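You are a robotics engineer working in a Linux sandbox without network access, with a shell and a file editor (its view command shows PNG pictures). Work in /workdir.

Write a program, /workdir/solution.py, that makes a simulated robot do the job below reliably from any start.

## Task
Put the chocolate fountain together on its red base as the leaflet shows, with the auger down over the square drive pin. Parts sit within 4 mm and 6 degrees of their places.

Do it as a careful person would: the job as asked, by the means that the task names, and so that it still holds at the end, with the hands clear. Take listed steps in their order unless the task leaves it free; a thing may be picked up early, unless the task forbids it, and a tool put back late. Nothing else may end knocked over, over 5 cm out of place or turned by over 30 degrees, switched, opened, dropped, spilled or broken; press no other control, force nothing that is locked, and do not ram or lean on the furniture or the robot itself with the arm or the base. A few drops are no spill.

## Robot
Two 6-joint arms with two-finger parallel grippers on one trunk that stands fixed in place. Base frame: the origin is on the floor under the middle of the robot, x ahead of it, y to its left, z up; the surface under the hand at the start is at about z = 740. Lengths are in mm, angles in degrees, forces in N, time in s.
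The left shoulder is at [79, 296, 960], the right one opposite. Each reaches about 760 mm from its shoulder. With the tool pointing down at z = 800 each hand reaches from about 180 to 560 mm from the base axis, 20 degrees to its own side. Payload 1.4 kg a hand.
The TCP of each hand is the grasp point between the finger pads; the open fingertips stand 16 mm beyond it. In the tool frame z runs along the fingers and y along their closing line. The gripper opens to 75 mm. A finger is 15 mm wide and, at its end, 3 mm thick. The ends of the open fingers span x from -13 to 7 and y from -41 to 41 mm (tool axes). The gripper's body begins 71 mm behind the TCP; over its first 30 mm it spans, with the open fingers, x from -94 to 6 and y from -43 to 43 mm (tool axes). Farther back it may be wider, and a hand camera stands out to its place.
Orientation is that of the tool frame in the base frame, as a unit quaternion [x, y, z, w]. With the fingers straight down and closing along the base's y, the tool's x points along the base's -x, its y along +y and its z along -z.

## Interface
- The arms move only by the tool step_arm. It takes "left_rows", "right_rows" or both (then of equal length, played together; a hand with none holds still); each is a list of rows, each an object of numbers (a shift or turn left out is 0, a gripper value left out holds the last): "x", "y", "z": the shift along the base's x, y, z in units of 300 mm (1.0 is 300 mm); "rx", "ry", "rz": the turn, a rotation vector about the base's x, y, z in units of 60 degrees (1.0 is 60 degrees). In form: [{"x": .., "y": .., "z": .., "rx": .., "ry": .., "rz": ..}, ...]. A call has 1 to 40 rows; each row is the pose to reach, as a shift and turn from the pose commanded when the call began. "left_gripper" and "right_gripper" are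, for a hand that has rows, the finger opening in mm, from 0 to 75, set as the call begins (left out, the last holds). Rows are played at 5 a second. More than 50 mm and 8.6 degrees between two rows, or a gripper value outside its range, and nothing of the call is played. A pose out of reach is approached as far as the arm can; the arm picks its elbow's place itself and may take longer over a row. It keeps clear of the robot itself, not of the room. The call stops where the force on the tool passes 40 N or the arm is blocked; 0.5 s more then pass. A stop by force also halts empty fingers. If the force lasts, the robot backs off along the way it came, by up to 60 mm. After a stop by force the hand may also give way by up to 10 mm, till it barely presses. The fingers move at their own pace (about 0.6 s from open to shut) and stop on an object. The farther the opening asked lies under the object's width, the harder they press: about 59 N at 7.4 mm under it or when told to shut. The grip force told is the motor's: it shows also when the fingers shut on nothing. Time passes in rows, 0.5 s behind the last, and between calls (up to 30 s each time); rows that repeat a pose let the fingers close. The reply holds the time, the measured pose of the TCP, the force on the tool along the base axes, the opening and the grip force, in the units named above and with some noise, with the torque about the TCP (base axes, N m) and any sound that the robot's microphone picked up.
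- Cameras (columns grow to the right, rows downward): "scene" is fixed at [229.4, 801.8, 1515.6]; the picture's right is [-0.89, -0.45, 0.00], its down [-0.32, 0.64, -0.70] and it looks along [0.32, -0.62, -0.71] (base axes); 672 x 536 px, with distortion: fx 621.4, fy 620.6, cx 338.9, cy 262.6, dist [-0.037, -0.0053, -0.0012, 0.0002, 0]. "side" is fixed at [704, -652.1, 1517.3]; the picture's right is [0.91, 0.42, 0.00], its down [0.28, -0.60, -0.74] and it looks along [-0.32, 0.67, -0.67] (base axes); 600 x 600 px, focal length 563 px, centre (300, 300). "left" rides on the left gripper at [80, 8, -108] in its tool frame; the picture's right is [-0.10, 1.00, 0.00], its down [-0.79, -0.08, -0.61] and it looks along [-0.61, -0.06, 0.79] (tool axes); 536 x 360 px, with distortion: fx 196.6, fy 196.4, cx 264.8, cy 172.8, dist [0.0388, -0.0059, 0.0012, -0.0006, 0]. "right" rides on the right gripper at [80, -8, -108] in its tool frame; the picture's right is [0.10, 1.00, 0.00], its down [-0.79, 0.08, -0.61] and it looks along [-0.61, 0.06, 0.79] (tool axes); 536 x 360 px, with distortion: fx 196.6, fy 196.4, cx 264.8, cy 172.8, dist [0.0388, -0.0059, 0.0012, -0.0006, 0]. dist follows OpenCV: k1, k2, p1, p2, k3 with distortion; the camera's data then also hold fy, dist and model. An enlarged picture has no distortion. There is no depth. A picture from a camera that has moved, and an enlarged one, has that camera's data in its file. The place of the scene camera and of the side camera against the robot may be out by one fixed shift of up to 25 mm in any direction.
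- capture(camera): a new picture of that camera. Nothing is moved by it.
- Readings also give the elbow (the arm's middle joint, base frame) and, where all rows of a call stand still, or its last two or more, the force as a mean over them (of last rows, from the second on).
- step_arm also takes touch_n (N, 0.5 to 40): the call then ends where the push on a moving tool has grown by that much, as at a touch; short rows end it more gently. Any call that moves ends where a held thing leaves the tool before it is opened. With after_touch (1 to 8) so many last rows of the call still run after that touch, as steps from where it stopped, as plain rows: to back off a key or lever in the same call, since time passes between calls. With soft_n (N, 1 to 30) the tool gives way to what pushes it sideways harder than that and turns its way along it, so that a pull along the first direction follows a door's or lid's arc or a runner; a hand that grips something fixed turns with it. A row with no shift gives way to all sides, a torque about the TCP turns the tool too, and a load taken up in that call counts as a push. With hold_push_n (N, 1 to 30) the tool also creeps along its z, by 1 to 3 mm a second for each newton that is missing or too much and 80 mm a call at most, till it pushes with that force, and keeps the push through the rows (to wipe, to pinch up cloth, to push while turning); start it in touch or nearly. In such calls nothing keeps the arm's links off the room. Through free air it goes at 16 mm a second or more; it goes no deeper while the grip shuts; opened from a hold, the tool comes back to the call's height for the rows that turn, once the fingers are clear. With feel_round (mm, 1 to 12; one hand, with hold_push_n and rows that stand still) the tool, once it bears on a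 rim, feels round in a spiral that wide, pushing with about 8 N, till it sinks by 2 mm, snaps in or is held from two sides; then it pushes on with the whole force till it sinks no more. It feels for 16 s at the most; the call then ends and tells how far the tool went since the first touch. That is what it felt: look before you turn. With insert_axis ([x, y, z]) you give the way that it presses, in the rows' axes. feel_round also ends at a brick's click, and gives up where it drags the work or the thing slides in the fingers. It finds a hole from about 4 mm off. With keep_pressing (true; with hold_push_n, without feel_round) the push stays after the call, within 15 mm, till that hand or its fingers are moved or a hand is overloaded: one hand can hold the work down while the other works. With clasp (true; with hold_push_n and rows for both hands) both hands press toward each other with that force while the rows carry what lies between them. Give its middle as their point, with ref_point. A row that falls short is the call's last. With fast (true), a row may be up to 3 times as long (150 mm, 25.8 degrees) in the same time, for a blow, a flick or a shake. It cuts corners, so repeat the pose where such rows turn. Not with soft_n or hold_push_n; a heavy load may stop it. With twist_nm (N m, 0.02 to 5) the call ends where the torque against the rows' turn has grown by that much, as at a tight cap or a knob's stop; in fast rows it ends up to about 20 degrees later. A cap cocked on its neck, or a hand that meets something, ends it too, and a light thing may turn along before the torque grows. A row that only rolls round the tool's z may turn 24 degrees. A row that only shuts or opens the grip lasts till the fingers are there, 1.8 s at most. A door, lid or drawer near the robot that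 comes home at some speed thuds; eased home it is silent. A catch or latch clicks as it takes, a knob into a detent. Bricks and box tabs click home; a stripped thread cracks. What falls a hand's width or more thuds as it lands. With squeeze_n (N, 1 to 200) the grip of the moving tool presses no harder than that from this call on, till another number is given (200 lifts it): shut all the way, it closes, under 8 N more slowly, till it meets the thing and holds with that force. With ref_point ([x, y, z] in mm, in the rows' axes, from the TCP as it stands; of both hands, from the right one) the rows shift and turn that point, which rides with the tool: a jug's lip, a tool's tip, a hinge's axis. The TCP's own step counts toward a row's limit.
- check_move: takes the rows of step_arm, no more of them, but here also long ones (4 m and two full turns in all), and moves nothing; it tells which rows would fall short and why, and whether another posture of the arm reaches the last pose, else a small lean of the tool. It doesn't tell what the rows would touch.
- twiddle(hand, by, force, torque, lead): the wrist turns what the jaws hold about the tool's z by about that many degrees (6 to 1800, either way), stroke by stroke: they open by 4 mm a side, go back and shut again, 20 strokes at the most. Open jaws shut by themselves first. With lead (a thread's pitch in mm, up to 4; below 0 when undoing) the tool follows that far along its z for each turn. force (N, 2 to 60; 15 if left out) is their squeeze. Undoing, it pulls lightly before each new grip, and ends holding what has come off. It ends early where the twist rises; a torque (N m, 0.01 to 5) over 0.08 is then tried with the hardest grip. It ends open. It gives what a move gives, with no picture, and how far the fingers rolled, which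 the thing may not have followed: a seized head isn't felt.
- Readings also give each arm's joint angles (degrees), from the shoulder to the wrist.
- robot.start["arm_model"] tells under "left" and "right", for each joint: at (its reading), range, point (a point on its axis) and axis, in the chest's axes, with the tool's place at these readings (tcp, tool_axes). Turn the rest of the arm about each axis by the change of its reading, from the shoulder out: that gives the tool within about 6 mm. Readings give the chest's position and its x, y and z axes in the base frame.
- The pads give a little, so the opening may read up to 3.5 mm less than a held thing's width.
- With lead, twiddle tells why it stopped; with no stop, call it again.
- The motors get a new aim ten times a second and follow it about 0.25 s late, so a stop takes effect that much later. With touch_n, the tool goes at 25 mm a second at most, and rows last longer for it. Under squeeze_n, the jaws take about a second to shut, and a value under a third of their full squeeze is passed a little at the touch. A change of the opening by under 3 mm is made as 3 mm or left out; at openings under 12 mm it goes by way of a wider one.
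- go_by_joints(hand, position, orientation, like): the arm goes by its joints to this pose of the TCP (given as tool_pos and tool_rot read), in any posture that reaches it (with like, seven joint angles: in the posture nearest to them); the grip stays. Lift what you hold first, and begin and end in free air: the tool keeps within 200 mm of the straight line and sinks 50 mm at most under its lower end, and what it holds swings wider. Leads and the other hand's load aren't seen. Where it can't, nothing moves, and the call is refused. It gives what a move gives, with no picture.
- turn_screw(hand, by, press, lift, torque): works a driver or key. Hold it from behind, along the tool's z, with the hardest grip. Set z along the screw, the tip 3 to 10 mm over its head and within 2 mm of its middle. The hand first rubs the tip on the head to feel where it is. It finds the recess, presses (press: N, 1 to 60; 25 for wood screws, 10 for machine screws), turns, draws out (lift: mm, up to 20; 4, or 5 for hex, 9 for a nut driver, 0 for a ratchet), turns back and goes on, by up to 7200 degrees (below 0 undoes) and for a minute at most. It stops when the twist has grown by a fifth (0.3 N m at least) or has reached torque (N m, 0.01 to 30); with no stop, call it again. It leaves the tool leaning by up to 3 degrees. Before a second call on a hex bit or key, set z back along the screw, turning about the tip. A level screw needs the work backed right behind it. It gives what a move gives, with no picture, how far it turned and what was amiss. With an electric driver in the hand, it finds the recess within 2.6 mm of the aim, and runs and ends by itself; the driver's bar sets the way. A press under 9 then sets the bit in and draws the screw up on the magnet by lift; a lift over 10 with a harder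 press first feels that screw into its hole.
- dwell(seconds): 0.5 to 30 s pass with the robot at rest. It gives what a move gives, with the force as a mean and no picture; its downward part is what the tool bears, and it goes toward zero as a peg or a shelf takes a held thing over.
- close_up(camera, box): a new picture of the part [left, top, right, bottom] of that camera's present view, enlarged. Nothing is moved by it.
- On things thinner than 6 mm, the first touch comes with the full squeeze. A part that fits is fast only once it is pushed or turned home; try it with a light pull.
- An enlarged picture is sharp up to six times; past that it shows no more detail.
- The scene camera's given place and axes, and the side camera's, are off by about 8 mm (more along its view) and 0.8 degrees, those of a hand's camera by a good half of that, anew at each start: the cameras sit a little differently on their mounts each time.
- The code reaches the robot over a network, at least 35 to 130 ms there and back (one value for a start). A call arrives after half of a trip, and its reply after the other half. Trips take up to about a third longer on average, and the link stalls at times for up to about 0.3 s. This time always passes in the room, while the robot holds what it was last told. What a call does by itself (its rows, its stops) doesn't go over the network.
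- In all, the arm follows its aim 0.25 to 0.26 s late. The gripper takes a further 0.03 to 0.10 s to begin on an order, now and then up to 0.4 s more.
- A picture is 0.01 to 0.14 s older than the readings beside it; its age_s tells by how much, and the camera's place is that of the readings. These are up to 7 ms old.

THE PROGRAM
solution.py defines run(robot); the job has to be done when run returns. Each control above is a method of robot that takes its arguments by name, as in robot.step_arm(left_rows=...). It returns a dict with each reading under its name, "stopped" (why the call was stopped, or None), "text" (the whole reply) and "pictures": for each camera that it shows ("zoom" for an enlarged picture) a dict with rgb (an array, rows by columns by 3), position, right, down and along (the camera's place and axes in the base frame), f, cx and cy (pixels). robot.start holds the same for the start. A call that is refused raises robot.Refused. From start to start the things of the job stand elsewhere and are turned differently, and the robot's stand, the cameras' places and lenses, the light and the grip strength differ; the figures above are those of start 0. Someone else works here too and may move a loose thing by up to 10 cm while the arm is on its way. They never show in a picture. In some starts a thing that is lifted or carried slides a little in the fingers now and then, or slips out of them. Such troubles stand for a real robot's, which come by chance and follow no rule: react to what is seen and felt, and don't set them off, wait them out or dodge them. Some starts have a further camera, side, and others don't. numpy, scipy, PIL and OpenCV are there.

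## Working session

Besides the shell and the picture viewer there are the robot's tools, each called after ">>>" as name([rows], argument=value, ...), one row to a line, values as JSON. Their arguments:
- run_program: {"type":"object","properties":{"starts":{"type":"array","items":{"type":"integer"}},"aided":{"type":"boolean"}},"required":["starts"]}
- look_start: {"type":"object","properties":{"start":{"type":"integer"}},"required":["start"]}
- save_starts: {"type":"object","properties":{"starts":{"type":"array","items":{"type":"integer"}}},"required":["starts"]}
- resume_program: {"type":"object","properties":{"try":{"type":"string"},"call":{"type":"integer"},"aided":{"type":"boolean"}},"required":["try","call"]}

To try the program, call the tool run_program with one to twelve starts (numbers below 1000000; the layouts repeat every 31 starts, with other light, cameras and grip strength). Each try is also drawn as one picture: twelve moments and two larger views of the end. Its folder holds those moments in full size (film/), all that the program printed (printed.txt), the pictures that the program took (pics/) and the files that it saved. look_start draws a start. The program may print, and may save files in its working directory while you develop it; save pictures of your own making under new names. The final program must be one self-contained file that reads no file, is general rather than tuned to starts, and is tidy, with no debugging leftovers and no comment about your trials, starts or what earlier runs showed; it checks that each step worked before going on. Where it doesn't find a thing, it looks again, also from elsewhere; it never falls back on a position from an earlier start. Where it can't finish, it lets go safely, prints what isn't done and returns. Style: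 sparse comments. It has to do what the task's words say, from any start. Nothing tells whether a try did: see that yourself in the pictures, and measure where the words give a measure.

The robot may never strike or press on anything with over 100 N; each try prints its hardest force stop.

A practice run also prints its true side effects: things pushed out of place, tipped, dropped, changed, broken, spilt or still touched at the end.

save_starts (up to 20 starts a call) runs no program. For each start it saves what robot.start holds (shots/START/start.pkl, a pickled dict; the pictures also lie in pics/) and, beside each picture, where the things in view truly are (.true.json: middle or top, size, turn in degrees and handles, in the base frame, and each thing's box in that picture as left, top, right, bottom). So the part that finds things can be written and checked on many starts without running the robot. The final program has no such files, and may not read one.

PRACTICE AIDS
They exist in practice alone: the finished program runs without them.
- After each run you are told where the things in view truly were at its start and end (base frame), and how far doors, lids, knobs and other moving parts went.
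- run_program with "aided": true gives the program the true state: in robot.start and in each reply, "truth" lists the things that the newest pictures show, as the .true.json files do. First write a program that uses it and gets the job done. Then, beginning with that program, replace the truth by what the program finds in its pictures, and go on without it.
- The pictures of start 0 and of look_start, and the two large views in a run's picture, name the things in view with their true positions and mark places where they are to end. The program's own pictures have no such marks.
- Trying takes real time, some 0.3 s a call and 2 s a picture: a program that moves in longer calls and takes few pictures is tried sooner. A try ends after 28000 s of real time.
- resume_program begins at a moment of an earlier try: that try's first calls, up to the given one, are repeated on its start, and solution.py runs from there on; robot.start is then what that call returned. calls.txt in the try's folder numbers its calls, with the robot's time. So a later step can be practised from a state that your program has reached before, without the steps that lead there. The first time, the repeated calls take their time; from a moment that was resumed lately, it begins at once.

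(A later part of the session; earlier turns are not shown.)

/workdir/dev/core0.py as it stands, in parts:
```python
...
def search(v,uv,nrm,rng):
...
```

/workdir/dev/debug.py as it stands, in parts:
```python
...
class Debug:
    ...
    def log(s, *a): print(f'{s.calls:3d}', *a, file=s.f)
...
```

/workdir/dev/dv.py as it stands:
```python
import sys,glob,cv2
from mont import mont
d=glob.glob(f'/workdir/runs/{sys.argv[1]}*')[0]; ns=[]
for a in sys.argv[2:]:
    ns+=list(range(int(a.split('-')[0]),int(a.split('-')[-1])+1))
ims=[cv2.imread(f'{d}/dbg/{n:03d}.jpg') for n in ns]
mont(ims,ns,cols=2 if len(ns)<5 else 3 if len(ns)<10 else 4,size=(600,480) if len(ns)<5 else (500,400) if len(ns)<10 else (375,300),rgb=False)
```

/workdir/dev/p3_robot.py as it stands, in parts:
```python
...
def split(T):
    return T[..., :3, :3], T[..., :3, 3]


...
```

View /workdir/v/a.png

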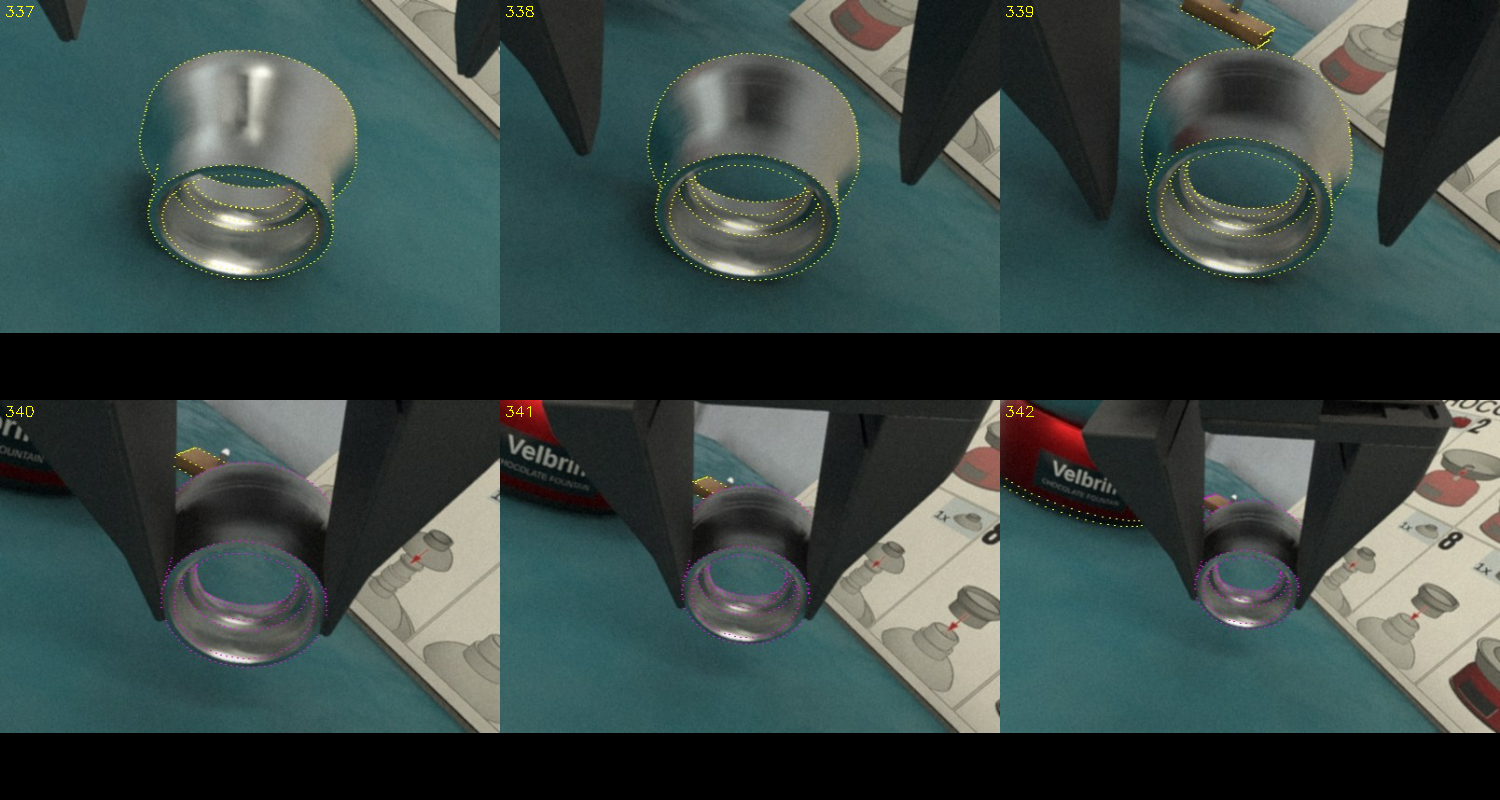

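```bash
cd /workdir/runs; awk '$1>=519 && $1<=552' 016_start51/log.txt | grep -v "pic " | cut -c1-180; grep "inhand" 016_start51/log.txt | awk '$1>=470 && $1<=600'
```

```text
519    TRUE large tier [397.0, 269.0, 896.0] [875.0, 916.0] tilt 0 yaw 14.0
519  mv l 1r [  0.6   0.1 -12. ] err [ 0.1  0.2 -0.6] [-0.2  0.1  0.1] F [-1  0  0] st [5.2 0.  5.6] op 43.0
519   off [-0.7 -0.  22.7] rot [-0.2  0.1  0.1] sd [0.63, 0.65, 0.62] lag -1.2
520    TRUE large tier [397.0, 269.0, 887.0] [866.0, 907.0] tilt 0 yaw 14.0
520  mv l 1r [ 0.2 -0.1 -9.1] err [-0.8  0.1 -0. ] [ 0.1 -0.1 -0.2] F [ 1  0 -1] st [ 6.  -0.1  5.6] op 43.0
520   off [-1.2  0.1 13.6] rot [ 0.1 -0.1 -0.2] sd [0.69, 0.7, 0.67] lag -1.0
521    TRUE large tier [398.0, 269.0, 880.0] [859.0, 900.0] tilt 0 yaw 14.0
521  mv l 1r [ 1.  -0.1 -5.4] err [-0.4 -0.1 -1.3] [ 0.1  0.2 -0.2] F [-2  0 -2] st [ 6.4 -0.   6.9] op 43.0
521   off [-0.8 -0.1  6.8] rot [ 0.1  0.2 -0.2] sd [0.73, 0.74, 0.72] lag -2.1
522    TRUE long tube [398.0, 269.0, 867.0] [814.0, 920.0] tilt 2 yaw 99.0
522    TRUE large tier [399.0, 269.0, 878.0] [857.0, 899.0] tilt 0 yaw 14.0
522  mv l 1r [ 0.5  0.1 -2.8] err [ 1.  -0.5  1.1] [-0.2 -0.1  0.1] F [1 0 0] st [5.4 0.5 5.8] op 43.0
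522   off [ 0.9 -0.6  5.2] rot [-0.2 -0.1  0.1] sd [0.77, 0.77, 0.75] lag -0.6
523    TRUE large tier [398.0, 269.0, 876.0] [855.0, 896.0] tilt 0 yaw 14.0
523  mv l 1r [-0.9  0.5 -2.5] err [-0.2 -0.1 -0.1] [-0.2  0.   0.1] F [0 0 0] st [5.6 0.6 6. ] op 43.0
523   off [-0.3 -0.2  2.6] rot [-0.2  0.   0.1] sd [0.8, 0.81, 0.78] lag -0.6
524    TRUE large tier [399.0, 269.0, 874.0] [854.0, 894.0] tilt 0 yaw 14.0
524  mv l 1r [ 0.2  0.1 -2.5] err [0.3 0.2 0.9] [0.2 0.  0.3] F [-1 -1  0] st [5.3 0.4 5.1] op 43.0
524   off [0.2 0.3 1. ] rot [0.2 0.  0.3] sd [0.83, 0.83, 0.81] lag 0.4
525  mv l 1r [-0.3 -0.2 -2.5] err [ 1.8 -0.2  2.4] [ 0.  -0.5 -0.3] F [0 0 3] st [3.5 0.6 2.6] op 42.8
525   off [ 2.1 -0.2  1. ] rot [ 0.  -0.5 -0.3] sd [0.86, 0.86, 0.84] lag 2.8
526  mv l 1r [-1.6  0.2 -2.4] err [ 1.6 -1.1  2.2] [-0.1 -1.  -0.1] F [-2 -1  3] st [2.  1.8 0.4] op 42.8
526   off [ 2.4 -1.2  0.8] rot [-0.1 -1.  -0.1] sd [0.88, 0.89, 0.86] lag 4.6
527  mv l 1r [-0.   0.   0.6] err [ 0.2  0.5 -0.5] [0.1 0.1 0. ] F [-3  0  0] st [1.8 1.3 0.9] op 42.8
531   off [ 2.3 -0.4  0.4] rot [ 0.4  0.8 -0.1] sd [0.17, 0.22, 0.16] misfit 1.06
532    TRUE auger [399.0, 268.0, 905.0] [832.0, 978.0] tilt 2 yaw 101.0
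532  mv l 1r [ 0.8  0.6 -2.6] err [-0.2 -0.6  3.1] [-0.3 -0.1 -0.2] F [-2  0  2] st [ 1.5  1.8 -1.7] op 42.8
533    TRUE auger [401.0, 268.0, 905.0] [832.0, 979.0] tilt 4 yaw 101.0
533  mv l 1r [ 0.6  0.6 -2.1] err [ 1.1 -1.8  2.3] [-0.3 -0.4 -0.4] F [-2  1  3] st [ 0.3  3.6 -4. ] op 42.7
534    TRUE auger [403.0, 268.0, 905.0] [831.0, 979.0] tilt 5 yaw 101.0
534  mv l 1r [ 1.7  0.4 -2.4] err [-0.1  0.5  2. ] [-0.3 -0.4  0.3] F [-6  0  7] st [ 0.5  3.1 -6. ] op 42.5
535  mv l 1r [-0.  0.  7.] err [-0.3 -0.6 -6.3] [ 0.1  0.5 -0.1] F [-1  0 -1] st [0.8 3.7 0.3] op 42.5
539 WIDER large tier (np.float64(0.4), np.float64(4.5)) 0.78
539   off [ 3.9 -1.1  1.3] rot [0.8 4.3 0.3] sd [0.17, 0.22, 0.16] misfit 2.60
540    TRUE auger [405.0, 268.0, 905.0] [831.0, 980.0] tilt 7 yaw 101.0
540  mv l 1r [ 2.1  0.5 -3.8] err [-1.3 -0.6  3.9] [0.1 0.2 0.3] F [-6  0  8] st [ 1.5  3.9 -2.5] op 42.5
541  mv l 1r [ 0.6  0.  -2.9] err [-0.4 -0.1  2.5] [-0.3 -0.3 -0.1] F [-9  0  8] st [ 1.9  4.  -5. ] op 42.5
542  mv l 1r [ 0.1 -0.1 -2.6] err [1.  0.2 2.1] [-0.1 -0.4  0. ] F [-11   0  11] st [ 1.   3.8 -7.1] op 42.5
543  mv l 1r [-0.   0.   8.1] err [ 0.  -0.2 -7.2] [ 0.   0.6 -0. ] F [-4 -2  3] st [1.  4.  0.1] op 42.5
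547 WIDER large tier (np.float64(0.26), np.float64(3.1)) 0.75
547   off [ 4.9 -1.4  1.7] rot [1.  6.2 0.6] sd [0.16, 0.2, 0.15] misfit 3.49
548    TRUE auger [408.0, 268.0, 906.0] [831.0, 980.0] tilt 9 yaw 101.0
548  mv l 1r [ 1.8  0.  -4.3] err [-0.8  0.2  4.5] [0. 0. 0.] F [-9 -2  9] st [ 1.4  3.7 -3.2] op 42.5
549  mv l 1r [ 0.9  0.3 -3.6] err [ 0.4 -0.6  3. ] [-0.  -1.  -0.5] F [-12   0  10] st [ 1.   4.2 -6.2] op 42.5
550    TRUE auger [411.0, 267.0, 906.0] [832.0, 981.0] tilt 12 yaw 101.0
550  mv l 1r [ 1.1 -0.3 -3. ] err [ 0.5 -0.9  2.5] [-0.2 -1.  -0.2] F [-13   1  10] st [ 0.6  5.2 -8.7] op 42.5
551    TRUE auger [409.0, 266.0, 906.0] [832.0, 981.0] tilt 10 yaw 101.0
551    TRUE long tube [404.0, 267.0, 869.0] [812.0, 925.0] tilt 10 yaw 98.0
551    TRUE large tier [407.0, 267.0, 876.0] [841.0, 912.0] tilt 11 yaw 8.0
551  mv l 1r [-0.  -0.   9.7] err [-1.1  0.5 -8.7] [0.1 1.5 0.1] F [-3  0  1] st [1.7 4.7 0. ] op 42.5
473 inhand [29.1  0.  31.4] tilt [51.7  0. ] spin 38.0
479 inhand [28.7 -0.1 30.5] tilt [51.4  0.1] spin 37.9
```

```bash
cd /workdir/dev; python3 dv.py 016_start51 181 184 187 190 182 185 188 191
```

```text
(no output)
```

View /workdir/v/a.png

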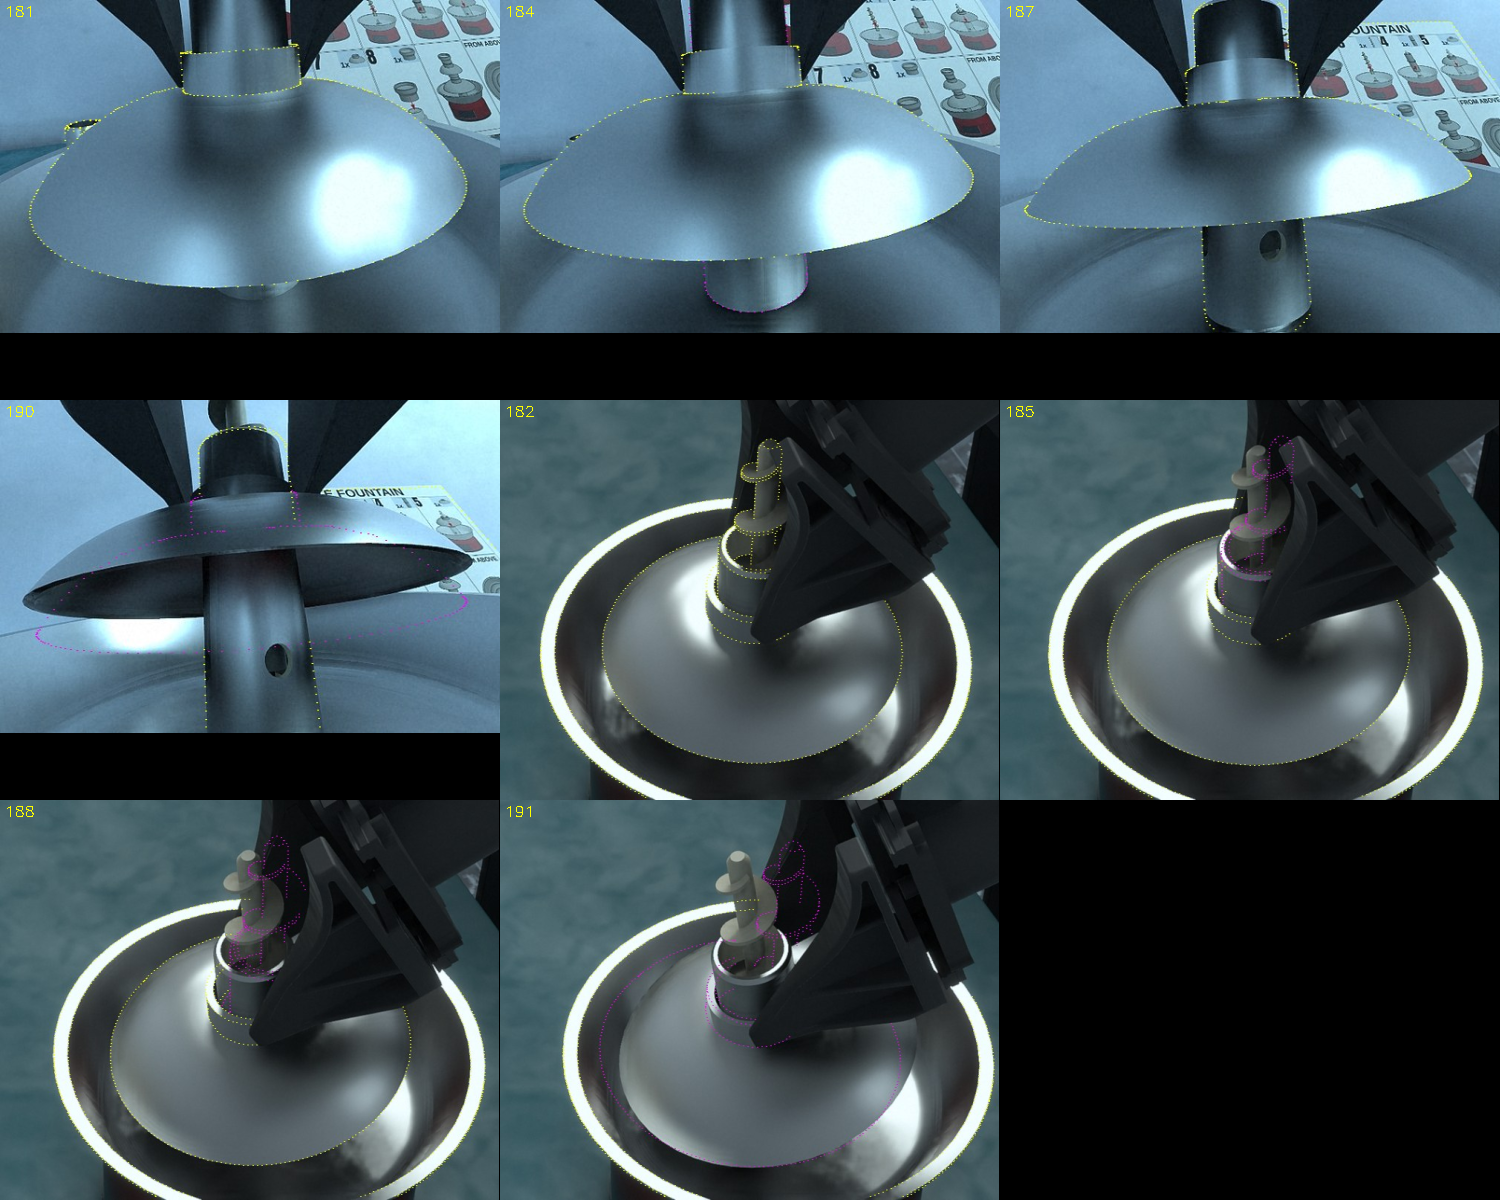

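```bash
cd /workdir/runs; cat > ../dev/settles.py <<'E'
import glob,re,sys
for f in sorted(glob.glob(f'/workdir/runs/{sys.argv[1]}*/log.txt')):
    name=None; seq=[]; out=[]
    def flush():
        if len([s for s in seq if '|' not in s])>2 and name: out.append(name+': '+' '.join(seq))
    for l in open(f):
        m=re.search(r'===== (.*) (\w+)$',l)
        if m: flush(); name=m[1]+('' if m[2]!='None' else '*'); seq=[]
        m=re.search(r'off \[(.*?)\].*misfit ([\d.]+)',l)
        if m and float(m[1].split()[2])<4: seq.append(m[2][:-1])
        if re.search(r'op 7[45]',l) and seq and '|' not in seq: seq.append('|')
    flush(); print(f.split('/')[3],'; '.join(out))
E
python3 ../dev/settles.py 01[0-6]
```

```text
010_start11 
010_start13 
010_start19 
010_start27 
010_start4 
010_start8 
011_start0 large tier: 0.9 1.2 1.4 1.6 | 0.9; crown*: 1.0 | 1.3 1.2 0.4 0.6
011_start10 large tier: 0.9 0.9 1.0 1.0 | 0.9; short tube*: 1.1 | 1.1 1.9 1.2 0.4 1.9; short tube*: 1.9 | 1.6 0.5 1.7; short tube*: 1.7 | 1.8 1.1 0.6 0.8; crown: 0.8 0.8 0.9 0.6 | 1.4; crown*: 1.4 | 1.3 0.7 0.8 0.7 1.6; crown*: 1.7 | 1.7 0.7 0.9 0.9 0.9
011_start12 large tier: 0.9 1.1 1.2 1.8 | 0.9; short tube: 0.8 0.5 | 0.6; small tier: 1.0 0.9 0.9 0.8 | 0.8
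011_start13 large tier: 0.7 0.5 | 0.5; small tier: 0.7 0.7 0.8 0.9 | 0.9
011_start15 
011_start19 short tube*: 1.2 | 1.0 0.2 1.6; short tube*: 1.6 | 1.7 0.4 1.3
011_start21 
011_start27 large tier: 0.7 0.6 | 0.6; short tube: 0.7 0.6 | 1.7; short tube*: 1.7 | 1.5 0.3 1.3; short tube*: 1.3 | 1.2 0.3 1.4; small tier: 1.0 0.4 | 0.3; crown*: 1.1 | 1.1 0.5 0.8
011_start3 
011_start6 large tier: 0.9 1.0 1.1 1.0 | 1.0; large tier*: 1.0 | 1.0 0.3 0.4; short tube: 1.0 0.6 | 2.0; short tube*: 2.0 | 1.5 1.1 0.4 1.0; small tier*: 1.2 | 0.9 0.4 0.8; crown: 0.7 0.5 | 0.5
011_start7 
011_start8 long tube: 0.8 0.7 0.5 | 0.5; large tier: 1.1 1.2 0.9 1.2 | 1.0; large tier*: 1.0 | 1.0 0.7 0.4 0.5; small tier: 0.7 0.5 | 0.5
012_start1 short tube: 1.0 0.5 | 0.5
012_start11 large tier: 0.8 0.6 | 0.4; short tube*: 1.4 | 1.7 0.2 0.2
012_start14 large tier: 0.9 0.6 | 0.6
012_start16 short tube*: 0.6 | 0.6 0.5 0.7
012_start17 large tier: 0.9 1.0 1.5 2.2 | 0.6; short tube: 0.7 0.7 0.8 0.7 | 1.0; short tube*: 1.1 | 1.2 0.9 0.8 0.6 0.4; small tier: 0.9 0.9 0.7 0.3 | 0.3
012_start18 short tube: 0.9 0.4 | 0.4
012_start2 auger: 0.9 0.4 | 0.4
012_start3 auger: 1.3 2.1 2.2 2.4 | 2.3 2.3
012_start4 large tier: 0.7 0.7 0.8 1.4 | 0.8; short tube*: 1.1 | 1.2 0.7 0.6 0.6; small tier: 0.8 0.6 | 0.6
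012_start5 large tier: 0.9 1.0 1.6 2.1 | 0.5
012_start7 large tier: 0.7 0.7 0.9 1.3 | 0.6; short tube*: 1.7 | 1.8 0.3 0.4; crown*: 1.5 | 1.6 0.9 0.5 1.7; crown*: 1.8 | 1.8 1.0 0.6 1.9; crown*: 1.9 | 1.8 0.8 0.7 0.4 1.6
012_start9 
013_start11 
013_start2 
013_start20 bowl: 0.7 0.7 0.7 0.6 | 0.7
013_start22 
013_start23 
013_start24 
013_start26 
013_start29 
013_start30 
013_start9 
015_start11 large tier: 0.7 0.3 | 0.4; short tube*: 1.5 | 1.5 0.5 0.5; small tier: 1.0 0.6 | 0.6
015_start2 
015_start22 
016_start40 
016_start51 long tube: 0.7 0.9 0.7 0.4 | 0.4; large tier: 1.0 2.6 3.4 4.8; large tier: 1.0 0.6 | 0.5; crown*: 1.1 | 1.0 0.3 1.0
016_start54 
016_start57 short tube*: 1.1 | 1.1 0.6 0.7
016_start59 
016_start65 
```

```bash
cd /workdir/dev; wc -l p*.py; cat p7_job.py
```

```text
   238 p1_shapes.py
   264 p2_vision.py
   135 p3_robot.py
    92 p4_belief.py
   350 p5_plan.py
   542 p6_cell.py
   542 p7_job.py
    11 prof0.py
  2174 total


# ---------------------------------------------------------------- the job

PATIENCE = 36
AWKWARD = -4.5
TWIST = 15 * DEG


class Builder(Arms):
    def __init__(self, robot):
        super().__init__(robot)
        self.built, self.homes, self.spin = [], {}, 0.0
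        self.fingers_seen, self.calibrated = set(), []
        self.moves, self.misgrips, self.insertions, self.corrections, self.setbacks = (Counter() for _ in range(5))

    def todo(self):
        return [name for name in PARTS if name not in self.built]

    # ---- finding things

    def viewpoints(self):
        """Yields cameras, and moves the arms on to new places in between."""
        def hand_views(points, skip):
            for point in points:
                for hand in sorted(HANDS, key=lambda h: length(MOUNT[h] - point) + 500 * bool(self.held[h])):
                    self.park(other_hand(hand))
                    if self.view_from(hand, np.r_[point[:2], TABLE_Z], 340, 50, skip=skip):
                        yield hand
                        break

        def fixed_views(*parked):
            for hand in HANDS:
                self.park(hand, *parked)
            yield from self.fixed

        def last_places():
            return [self.last_seen[name] for name in self.lost() if self.last_seen.get(name) is not None]

        grid = np.array(box((450, 620, 330), (200, -50, 450, -250), [TABLE_Z]))
        yield from self.fixed + self.calibrated
        yield from fixed_views(*PARKED)
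        yield from hand_views(last_places(), 0)
        yield from fixed_views(20, 270)
        yield from fixed_views(75, 240)
        yield from hand_views(grid, 0)
        yield from hand_views(last_places() + list(grid[:4]), 8)

    def comb(self, camera):
        """Searches what one camera shows for all lost things."""
        self.take_in(self.robot.dwell(seconds=0.5))
        view = self.snap(camera)
        self.study(camera, view)
        for name in self.lost():
            last = self.last_seen.get(name)
            if name in self.todo()[:1] and 'base' in self.known and last is not None and self.root(name) == name \
                    and length((last - self.place('base'))[:2]) < 25:
                support = PARTS[name].support
                self.find_on(camera, name, support, inverse(self.pose(support)) @ self.seat(name, 3),
                             doubt((1.2, 1.2, 6), (3, 3, 0)))
            if name in self.known or self.root(name) != name:
                continue
            if name == 'peg block' and 'auger' in set(self.lost()) - set(self.built) - self.dropped:
                self.belief.put('auger', name, *ON_PEG)
            if name == 'auger' and 'peg block' in self.known:
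                self.find_on(camera, name, 'peg block', *ON_PEG)
            if name not in self.known and (name != 'auger' or last is not None):
                self.find(camera, view, name)

    def hunt(self):
        """Looks for all lost things. Those that are only obstacles are given up after a while."""
        for count, camera in enumerate(self.viewpoints()):
            self.comb(camera)
            self.recheck()
            spare = {'leaflet', 'peg block'} if 'auger' in self.known else {'leaflet'}
            if count > 8 and spare.issuperset(self.lost()):
                self.wanted = [name for name in self.wanted if name in self.known]
            if not self.lost():
                return
        raise Trouble('not found: ' + ', '.join(self.lost()), PATIENCE / 2)

    def recheck(self):
        """Looks closely at each thing that was missed; if no camera shows it, it is lost."""
        for name in sorted(self.missed & self.known):
            self.look(*[(camera, sorted(self.family(name) & self.known)) for camera in self.fixed + self.calibrated])
            if name in self.missed:
                print(f'The {name} is no longer where it was.')
                self.lose(name)

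    def calibrate(self, hand):
        """Learns the arm's errors from the things that its camera sees."""
        self.park(other_hand(hand))
        marks = sorted(('base', 'bowl', 'large tier', 'small tier'),
                       key=lambda name: abs(self.place(name)[1] - 100 - 100 * SIDE[hand]))
        for skip, name in itertools.product((0, 6), marks):
            if self.view_from(hand, self.place(name) + 40 * UP, 330, 45, 60, skip):
                if hand not in self.fingers_seen and self.calibrate_fingers(hand):
                    self.fingers_seen.add(hand)
                before = copy.deepcopy((self.belief, self.missed, self.unspun))
                if len(self.look((hand, ()))) > max(1, len(self.missed)):
                    self.calibrated.append(hand)
                    return
                self.belief, self.missed, self.unspun = before
        raise Trouble(f'the {hand} camera shows nothing that is known', PATIENCE / 3)

    def take_stock(self):
        if not self.known:
            for hand in HANDS:
                if hand not in self.fingers_seen and self.calibrate_fingers(hand):
                    self.fingers_seen.add(hand)
                self.park(hand)
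        else:
            self.look(*[(camera, ()) for camera in self.fixed])
        self.recheck()
        for hand in HANDS[::-1]:
            if self.lost():
                self.hunt()
                self.look(*[(camera, ()) for camera in self.fixed])
                DBG.state(self, 'found')  #D
            if hand not in self.calibrated:
                self.calibrate(hand)
                self.recheck()
                DBG.state(self, 'calibrated')  #D
        if self.lost():
            self.hunt()
        for name in PARTS:
            self.homes.setdefault(name, self.place(name)[:2])

    def read_pin(self):
        """Finds how the square drive pin is turned."""
        self.belief.put('pin', 'base', np.eye(4), doubt(0.1, 0))
        for skip, hand in itertools.product((0, 4, 10), sorted(HANDS, key=lambda h: bool(self.held[h]))):
            self.park(other_hand(hand))
            if self.view_from(hand, self.place('base') + 100 * UP, 190, 40, 30, skip):
                if not self.look((hand, ())) & self.family('base'):
                    self.missed.add('base')
                    raise Trouble('the base is not seen')
                self.known.add('pin')
                self.unspun.add('pin')
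                if 'pin' in self.look((hand, ['pin'])):
                    DBG.state(self, 'pin')  #D
                    return
                self.known.discard('pin')
        raise Trouble('the drive pin is not seen', PATIENCE / 3)

    # ---- taking and leaving parts

    def arrive(self, hand, goal):
        """Travels to the goal and makes sure that all things are still in their places."""
        self.park(other_hand(hand))
        self.travel(hand, goal)
        self.look((hand, ()), *[(camera, ()) for camera in self.fixed])
        before = set(self.known)
        self.recheck()
        if before - self.known:
            raise Trouble('something has been moved')

    def take(self, name, plan):
        """Grips the part."""
        hand, axes = plan.hand, (self.pose(name) @ plan.grip)[:3, :3]
        out, first = (np.array([0, 0, 1]), 30) if toppled(self.pose(name)) else (np.array([0, 1, 0]), 12)

        def goal(short=0):
            T = self.pose(name)
            spin = turn_vector(axes @ (T @ plan.grip)[:3, :3].T) @ T[:3, 2]
            lead = wrap(spin / (2 * np.pi), 0.5) * Auger.PITCH * (name == 'auger' and not plan.rescue)
            return backed_off(T @ frame(turn(UP * spin), UP * lead) @ plan.grip, short * out)

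        def fail(what):
            self.grip(hand, plan.opening)
            self.shift(hand, backed_off(goal(), plan.way), touch_n=20)
            self.missed.add(self.root(name))
            self.lose(name)
            raise Trouble(f'the {name} {what}')

        def sight(strict):
            if name not in self.look((hand, [name])) and (strict or self.root(name) in self.missed):
                fail('is not where it was')

        self.arrive(hand, backed_off(goal(), plan.way))
        if abs(self.opening[hand] - plan.opening) > 3:
            self.grip(hand, plan.opening)
        self.unspun |= {name} & {'auger'}
        sight(True)
        self.tried.append(goal())
        self.shift(hand, goal(first))
        sight(False)
        self.steer(hand, goal(first / 2.4), within=(1, 2), tries=2)
        self.steer(hand, goal(), within=(1, 1.2), tries=3, touch_n=15)
        sight(False)
        self.steer(hand, goal(), within=(0.8, 0.8), tries=3, touch_n=15)
        DBG.log('grip miss', (inverse(goal()) @ self.pose(hand))[:3, 3].round(1))  #D
        if length(goal()[:3, 3] - self.place(hand)) > 5 + 2 * self.misgrips[name]:
            self.misgrips[name] += 1
            fail('is not reached')
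        self.grip(hand, 0)
        most = plan.opening - 6 if plan.rescue else plan.width + 1.5
        if not plan.width - 4.5 - 2 * min(self.misgrips[name], 2) < self.opening[hand] < most:
            self.misgrips[name] += 1
            fail('is not well between the fingers')
        T = inverse(self.pose(hand)) @ self.pose(name)
        R = turn(righting(T[:3, 2], unit(T[:3, 2] * [1, 0, 1]))) @ T[:3, :3]
        self.belief.put(name, hand, frame(R, T[:3, 3] * [1, 0, 1]), doubt(1.5, (2, 2, 5 * (name == 'auger'))))
        self.belief.loosen(hand, doubt(1, 0.3))
        self.held[hand], self.taken[hand] = name, plan
        if abs(self.opening[hand] - plan.width + 1.5) > 2.5:
            self.slide(hand, 2, 4, 6)
        DBG.inhand(self, hand)  #D

    def pick(self, name, plan):
        self.take(name, plan)
        self.hoist(plan.hand, HOVER)
        self.check_hold(plan.hand)

    def check_hold(self, hand):
        """Finds how the part lies in the fingers, allowing for ever larger slides."""
        name = self.held[hand]
        for shift in (0.5, 6, 12):
            self.slide(hand, shift, 1.5 * shift, 0.6 + shift / 2)
            if name in self.look((hand, [name])):
                DBG.inhand(self, hand)  #D
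                return
            self.shift(hand, moved(self.pose(hand), 2 * UP))
        raise Trouble(f'the {name} is not seen in the {hand} hand', 3)

    def align(self, hand, T):
        self.steer(hand, self.holding(hand, T), self.belief.local(self.held[hand])[:3, 3], (0.5, 3), 4)

    def lower(self, hand, target, until, mouth):
        """Lowers the held part along target(height), with care at the mouth. Gives the height where it ended."""
        def offset():
            height = self.place(self.held[hand])[2] - target(0)[2, 3]
            return height, length((self.place(self.held[hand]) - target(height)[:3, 3])[:2])

        (height, aside), lag, waits = offset(), -4.0, 0
        while height > until - 1 and lag < (3 if height < until + 2 else 7):
            step = np.clip((height - (max(mouth, until) if height > mouth - 4 else until)) / 2.5, 2.5, 12)
            if aside > 0.8 and 0.5 < height - mouth < 6 and waits < 4:
                step, waits = 0, waits + 1
            aimed = height - step
            stopped = self.nudge(hand, self.holding(hand, target(aimed)))
            height, aside = offset()
            lag = 0.8 * lag + height - aimed
            DBG.offset(self, self.held[hand], target(0), f'lag {lag:.1f}')  #D
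            if stopped or self.rest[hand][2] - self.stretch(hand)[2] > 20:
                break
        return height

    def let_go(self, hand, parent, pose, spread):
        name, self.held[hand] = self.held[hand], None
        self.belief.put(name, parent, inverse(self.pose(parent)) @ pose, spread)
        self.grip(hand, self.opening[hand] + 10)
        self.grip(hand, WIDE_OPEN)
        self.shift(hand, backed_off(self.pose(hand), WAYS_IN[1]))

    def places(self, hand):
        """Poses in which the held part can be left, and scores for going on from there."""
        name = self.held[hand]
        if self.taken[hand].rescue:
            beds, onward = free_beds(self.spaces(), name, self.corners())
            return beds @ frame(about_z(-bearing_from(ORIGIN, self.belief.local(name)[2]))), onward
        spots, onward = map(np.array, zip(*self.spots(name), (ORIGIN, -np.inf)))
        return frame(about_z(SPINS), spots[:, None]).reshape(-1, 4, 4), np.repeat(onward, len(SPINS))

    def set_down(self, hand):
        """Leaves the held part on the table where it is best fitted from, or the auger on its peg."""
        name = self.held[hand]
        pegged = name == 'auger' and 'peg block' in self.known and not self.taken[hand].rescue
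        poses, onward = self.places(hand)
        scores = seat_scores(self.space(hand, False), self.peg() if pegged else ORIGIN, HOVER,
                             self.holding(hand, poses)) + onward
        if not np.isfinite(scores).any():
            raise Trouble(f'no place to put the {name} down', 4)
        R, foot = split(poses[scores.argmax()])
        DBG.log('set down', name, foot, R[:, 2] * 10, round(scores.max(), 1))  #D

        def target(height):
            return frame(R, (self.peg() if pegged else foot) + height * UP)

        self.arrive(hand, self.holding(hand, target(HOVER + 20 * pegged)))
        self.check_hold(hand)
        self.look(*[(camera, [name]) for camera in self.fixed])
        self.align(hand, target(12 + 18 * pegged))
        height = self.lower(hand, target, -3, 18 if pegged else -10)
        self.press(hand, -1)
        if height > 5:
            raise Trouble(f'the {name} does not reach the table')
        rest = frame(R, [*self.place(name)[:2], target(0)[2, 3]])
        self.let_go(hand, 'peg block' if pegged else None, rest, on_table(name, rest, 2, 10))
        if name not in self.look((hand, [name])):
            self.lose(name)

    def peg(self):
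        return (self.pose('peg block') @ ON_PEG[0])[:3, 3]

    def corners(self):
        return np.array(list(self.homes.values()))

    def spots(self, name):
        if name == 'auger' and 'peg block' in self.known:
            return [(self.peg(), 0)]
        return free_spots(self.spaces(), self.things(), name, self.corners())

    def make_way(self):
        """Moves a part that would be hard to fit from where it is. Gives whether there was one."""
        spaces, things, todo = self.spaces(), self.things(), self.todo()
        for name in todo:
            direct = plan_fitting(spaces, things, name).score
            if direct < AWKWARD and self.root(name) == name and (self.moves[name] < 2 or np.isinf(direct)):
                plan = plan_relay(spaces, things, name, self.spots(name))
                if name in TOPPLED and toppled(things[name]):
                    rescue = plan_rescue(spaces, name, self.corners())
                    plan = best_plan([plan, rescue._replace(score=rescue.score - 1)])
                DBG.log('relay?', name, round(direct, 1), round(plan.score, 1), plan.hand, plan.rescue)  #D
                if plan.score > max(direct + 1.5, -25 if name == todo[0] else AWKWARD):
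                    self.pick(name, plan)
                    self.moves[name] += 1
                    self.set_down(plan.hand)
                    return True
        return False

    # ---- fitting parts

    def seat(self, name, height=0.0):
        """The part's pose that high over its seat. The way leads through the top of its support, which may lean."""
        part, base = PARTS[name], self.pose('pin' if name == 'auger' else 'base')
        top = carry(self.pose(part.support), getattr(SOLIDS[part.support], 'height', 0) * UP[None])[0]
        lean = (top - base[:3, 3]) * [1, 1, 0] * np.clip(height / (part.mouth - part.seat), 0, 1)
        return moved(base @ frame(about_z(self.spin)), lean + UP * (part.seat + height))

    def height(self, name):
        return self.place(name)[2] - self.place('base')[2] - PARTS[name].seat

    def misfit(self, name):
        """How far the part is from its place; under 1 is good."""
        axis = carry(self.pose(name), np.outer([0, min(SOLIDS[name].height, 90)], UP)) - self.place('base')
        return max(length(axis[:, :2]).max() / 2.7, abs(self.height(name)) / 2, self.lean(name) / (2.5 * DEG))

    def lean(self, name):
        return length(self.pose(name)[:2, 2])

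    def survey_top(self, hand, name):
        """Looks at the part and the fountain's top with all cameras. Gives what was seen."""
        top = [name] + (self.built or ['base'])[-2:]
        for tube in set(self.built) & {'long tube', 'short tube', 'auger'}:
            self.belief.loosen(tube, doubt(0, (0.4, 0.4, 0)))
        seen = self.look((hand, [name]), *[(camera, top) for camera in self.lens if camera != hand])
        DBG.offset(self, name, self.seat(name), f'misfit {self.misfit(name):.2f}')  #D
        if not seen & (self.family('base') - {name}):
            self.missed.add('base')
            raise Trouble('the fountain is not seen')
        return seen

    def watch(self, hand):
        self.slide(hand, 0.7, 1)
        if self.held[hand] not in self.survey_top(hand, self.held[hand]):
            self.check_hold(hand)

    def post_observer(self, hand):
        """Brings the other hand's camera to bear on the fountain's top, clear of where this hand will go."""
        name, other = self.held[hand], other_hand(hand)
        home = self.holding(hand, self.seat(name))
        busy = self.space(hand).balls(np.array([home, backed_off(home, WAYS_IN[1])])).reshape(-1, 4)
        point = self.place('base') + UP * (PARTS[name].over - 10)
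        if self.view_from(other, point, 280, 20, 35, 3 * (self.insertions[name] - 1), busy):
            self.look((other, ()))

    def choose_spin(self, hand):
        """Settles from which side the held part is fitted. Gives whether there is one."""
        name = self.held[hand]
        part, spins = PARTS[name], SPINS[::18] if name == 'auger' else SPINS
        self.spin = 0.0
        seats = self.seat(name) @ frame(about_z(spins))
        scores = seat_scores(self.space(hand, False), seats[0, :3, 3], part.over - part.seat + HOVER,
                             self.holding(hand, seats))
        self.spin = spins[scores.argmax()]
        DBG.log('spin score', round(scores.max(), 1))  #D
        return np.isfinite(scores.max())

    def wiggle(self, hand):
        """Circles a part that has stuck under a light push, and twists the auger. Gives whether it sank."""
        name = self.held[hand]
        self.press(hand, 7)
        start = self.height(name)
        for radius in (1.5, 2.5, 3.5, 5):
            now, foot = self.pose(hand), self.place(name)
            twists = 3 * radius * DEG * np.sin(np.arange(13) * np.pi / 6) * (name == 'auger')
            path = frame(about_z(twists), foot + np.vstack([ring(radius, 0, 12), ORIGIN]))
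            self.play(hand, path @ moved(now, -foot), touch_n=15)
            DBG.offset(self, name, self.seat(name), 'wiggle')  #D
            if self.height(name) < start - 2:
                return True
        return False

    def work_down(self, hand, until):
        """Lowers the held part onto the fountain until it is that high over its seat."""
        name = self.held[hand]
        for _ in range(4):
            height = self.lower(hand, lambda h: self.seat(name, h), until, PARTS[name].mouth - PARTS[name].seat)
            if until and height < until + 4:
                return
            self.press(hand, -1)
            self.watch(hand)
            if self.height(name) < until + 2:
                return
            if self.height(name) < height + 1.5 and not self.wiggle(hand):
                break
        if name == 'auger':
            self.known.discard('pin')
        raise Trouble(f'the {name} does not go down')

    def install(self, hand):
        name = self.held[hand]
        over, mouth = PARTS[name].over - PARTS[name].seat, PARTS[name].mouth - PARTS[name].seat
        self.insertions[name] += 1
        self.park(other_hand(hand))
        self.travel(hand, self.holding(hand, self.seat(name, over + HOVER)))
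        self.post_observer(hand)
        self.watch(hand)
        self.align(hand, self.seat(name, over + 13))
        self.watch(hand)
        self.align(hand, self.seat(name, over + 11))
        if over > mouth + 15:
            self.work_down(hand, mouth + 12)
            self.watch(hand)
        self.work_down(hand, 0)
        self.settle(hand)

    def settle(self, hand):
        """Stands the seated part upright, lets go of it and checks it."""
        name = self.held[hand]
        for _ in range(3):
            if self.misfit(name) < 0.7:
                break
            for depth in (2, 1, 1):
                self.nudge(hand, self.holding(hand, self.seat(name, min(self.height(name), 0) - depth)))
            self.press(hand, -1)
            self.watch(hand)
        if self.height(name) > 2.5 or self.misfit(name) > 1.3 + 0.3 * self.insertions[name]:
            raise Trouble(f'the {name} does not go home')
        self.let_go(hand, PARTS[name].support, self.pose(name), doubt((0.8, 0.8, 1.2), (1.5, 1.5, 3 * (name == 'auger'))))
        self.inspect(hand, name)

    def inspect(self, hand, name):
        """Counts a part that was left on the fountain as built if it sits well."""
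        if name not in self.survey_top(hand, name):
            self.belief.loosen(name, doubt((2, 2, 6), (4, 4, 0)))
            self.unspun |= {name} & {'auger'}
            if self.view_from(hand, self.place(name) + 20 * UP, 220, 35, 30):
                self.look((hand, ()))
            if name not in self.survey_top(hand, name):
                self.lose(name)
                raise Trouble(f'the {name} is not on the fountain')
        rocks = name == 'short tube' and self.lean(name) > 0.9 * DEG and self.corrections[name] < 3
        if self.misfit(name) < 1 + 0.25 * min(self.corrections[name], 3) and not rocks:
            self.built.append(name)
            DBG.state(self, name)  #D

    def correct(self, name):
        """Grips a part that sits badly and sets it right. The short tube, which bears the top, is turned to stand firm."""
        options, plans = grips(name, SPINS, PARTS[name].tilts[1] * DEG), []
        for space in self.spaces():
            scores = seat_scores(space.without(name), self.place(name), HOVER, self.pose(name) @ options)
            plans.append(Plan(scores.max(), space.hand, options[scores.argmax()], WAYS_IN[1], WIDE_OPEN,
                              PARTS[name].width, False))
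        plan = best_plan(plans)
        if np.isinf(plan.score):
            raise Trouble(f'no grip on the {name}', 4)
        self.corrections[name] += 1
        self.take(name, plan)
        self.spin = 0.0
        self.spin = turn_vector(self.seat(name)[:3, :3].T @ self.pose(name)[:3, :3])[2]
        self.post_observer(plan.hand)
        self.watch(plan.hand)
        if name == 'short tube':
            self.hoist(plan.hand, 28)
            self.spin = max(self.spin - TWIST, self.spin + TWIST, key=lambda spin: self.space(plan.hand).posture(
                self.holding(plan.hand, frame(about_z(spin), self.place(name)))).slack)
            self.align(plan.hand, self.seat(name, 26))
            self.watch(plan.hand)
        if self.height(name) > 2:
            self.work_down(plan.hand, 0)
        self.settle(plan.hand)

    # ---- the whole

    def advance(self):
        """Does the next step of the job."""
        self.take_stock()
        name, hand = self.todo()[0], next((hand for hand in HANDS if self.held[hand]), None)
        DBG.log('=====', name, hand)  #D
        if name == 'auger' and 'pin' not in self.known:
            self.read_pin()
        elif hand and self.held[hand] == name and not self.taken[hand].rescue and self.choose_spin(hand):
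            self.install(hand)
        elif hand:
            self.set_down(hand)
        elif self.root(name) == 'base':
            self.inspect(min(HANDS, key=lambda h: length(self.place(h) - self.place(name))), name)
            if name not in self.built:
                self.correct(name)
        elif not self.make_way():
            plan = plan_fitting(self.spaces(), self.things(), name)
            if np.isinf(plan.score):
                raise Trouble(f'no grip on the {name}', 4)
            DBG.log('plan', round(plan.score, 1), plan.hand, plan.way)  #D
            self.pick(name, plan)

    def attempt(self, step, *arguments):
        """Runs a step. Gives the weight of its trouble, or 0."""
        try:
            step(*arguments)
        except (Trouble, self.robot.Refused, np.linalg.LinAlgError) as trouble:
            print(f'Setback: {trouble}')
            DBG.log('TROUBLE', trouble, '' if isinstance(trouble, Trouble) else traceback.format_exc())  #D
            self.setbacks[str(trouble)] += 1
            return getattr(trouble, 'weight', 1) + self.setbacks[str(trouble)] - 1
        return 0

    def withdraw_both(self):
        for hand in HANDS:
            self.attempt(self.withdraw, hand)

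    def build(self):
        patience = PATIENCE
        while self.todo() and patience > 0:
            weight = self.attempt(self.advance)
            patience -= weight + 0.15
            if weight:
                self.withdraw_both()
        for hand in HANDS:
            for _ in range(3):
                if self.held[hand] and self.attempt(self.set_down, hand):
                    self.withdraw_both()
        for hand in HANDS:
            self.attempt(self.park, hand)
        return self.todo()


def run(robot):
    undone = Builder(robot).build()
    print('Not fitted: ' + ', '.join(undone) if undone else 'The fountain is put together.')
```

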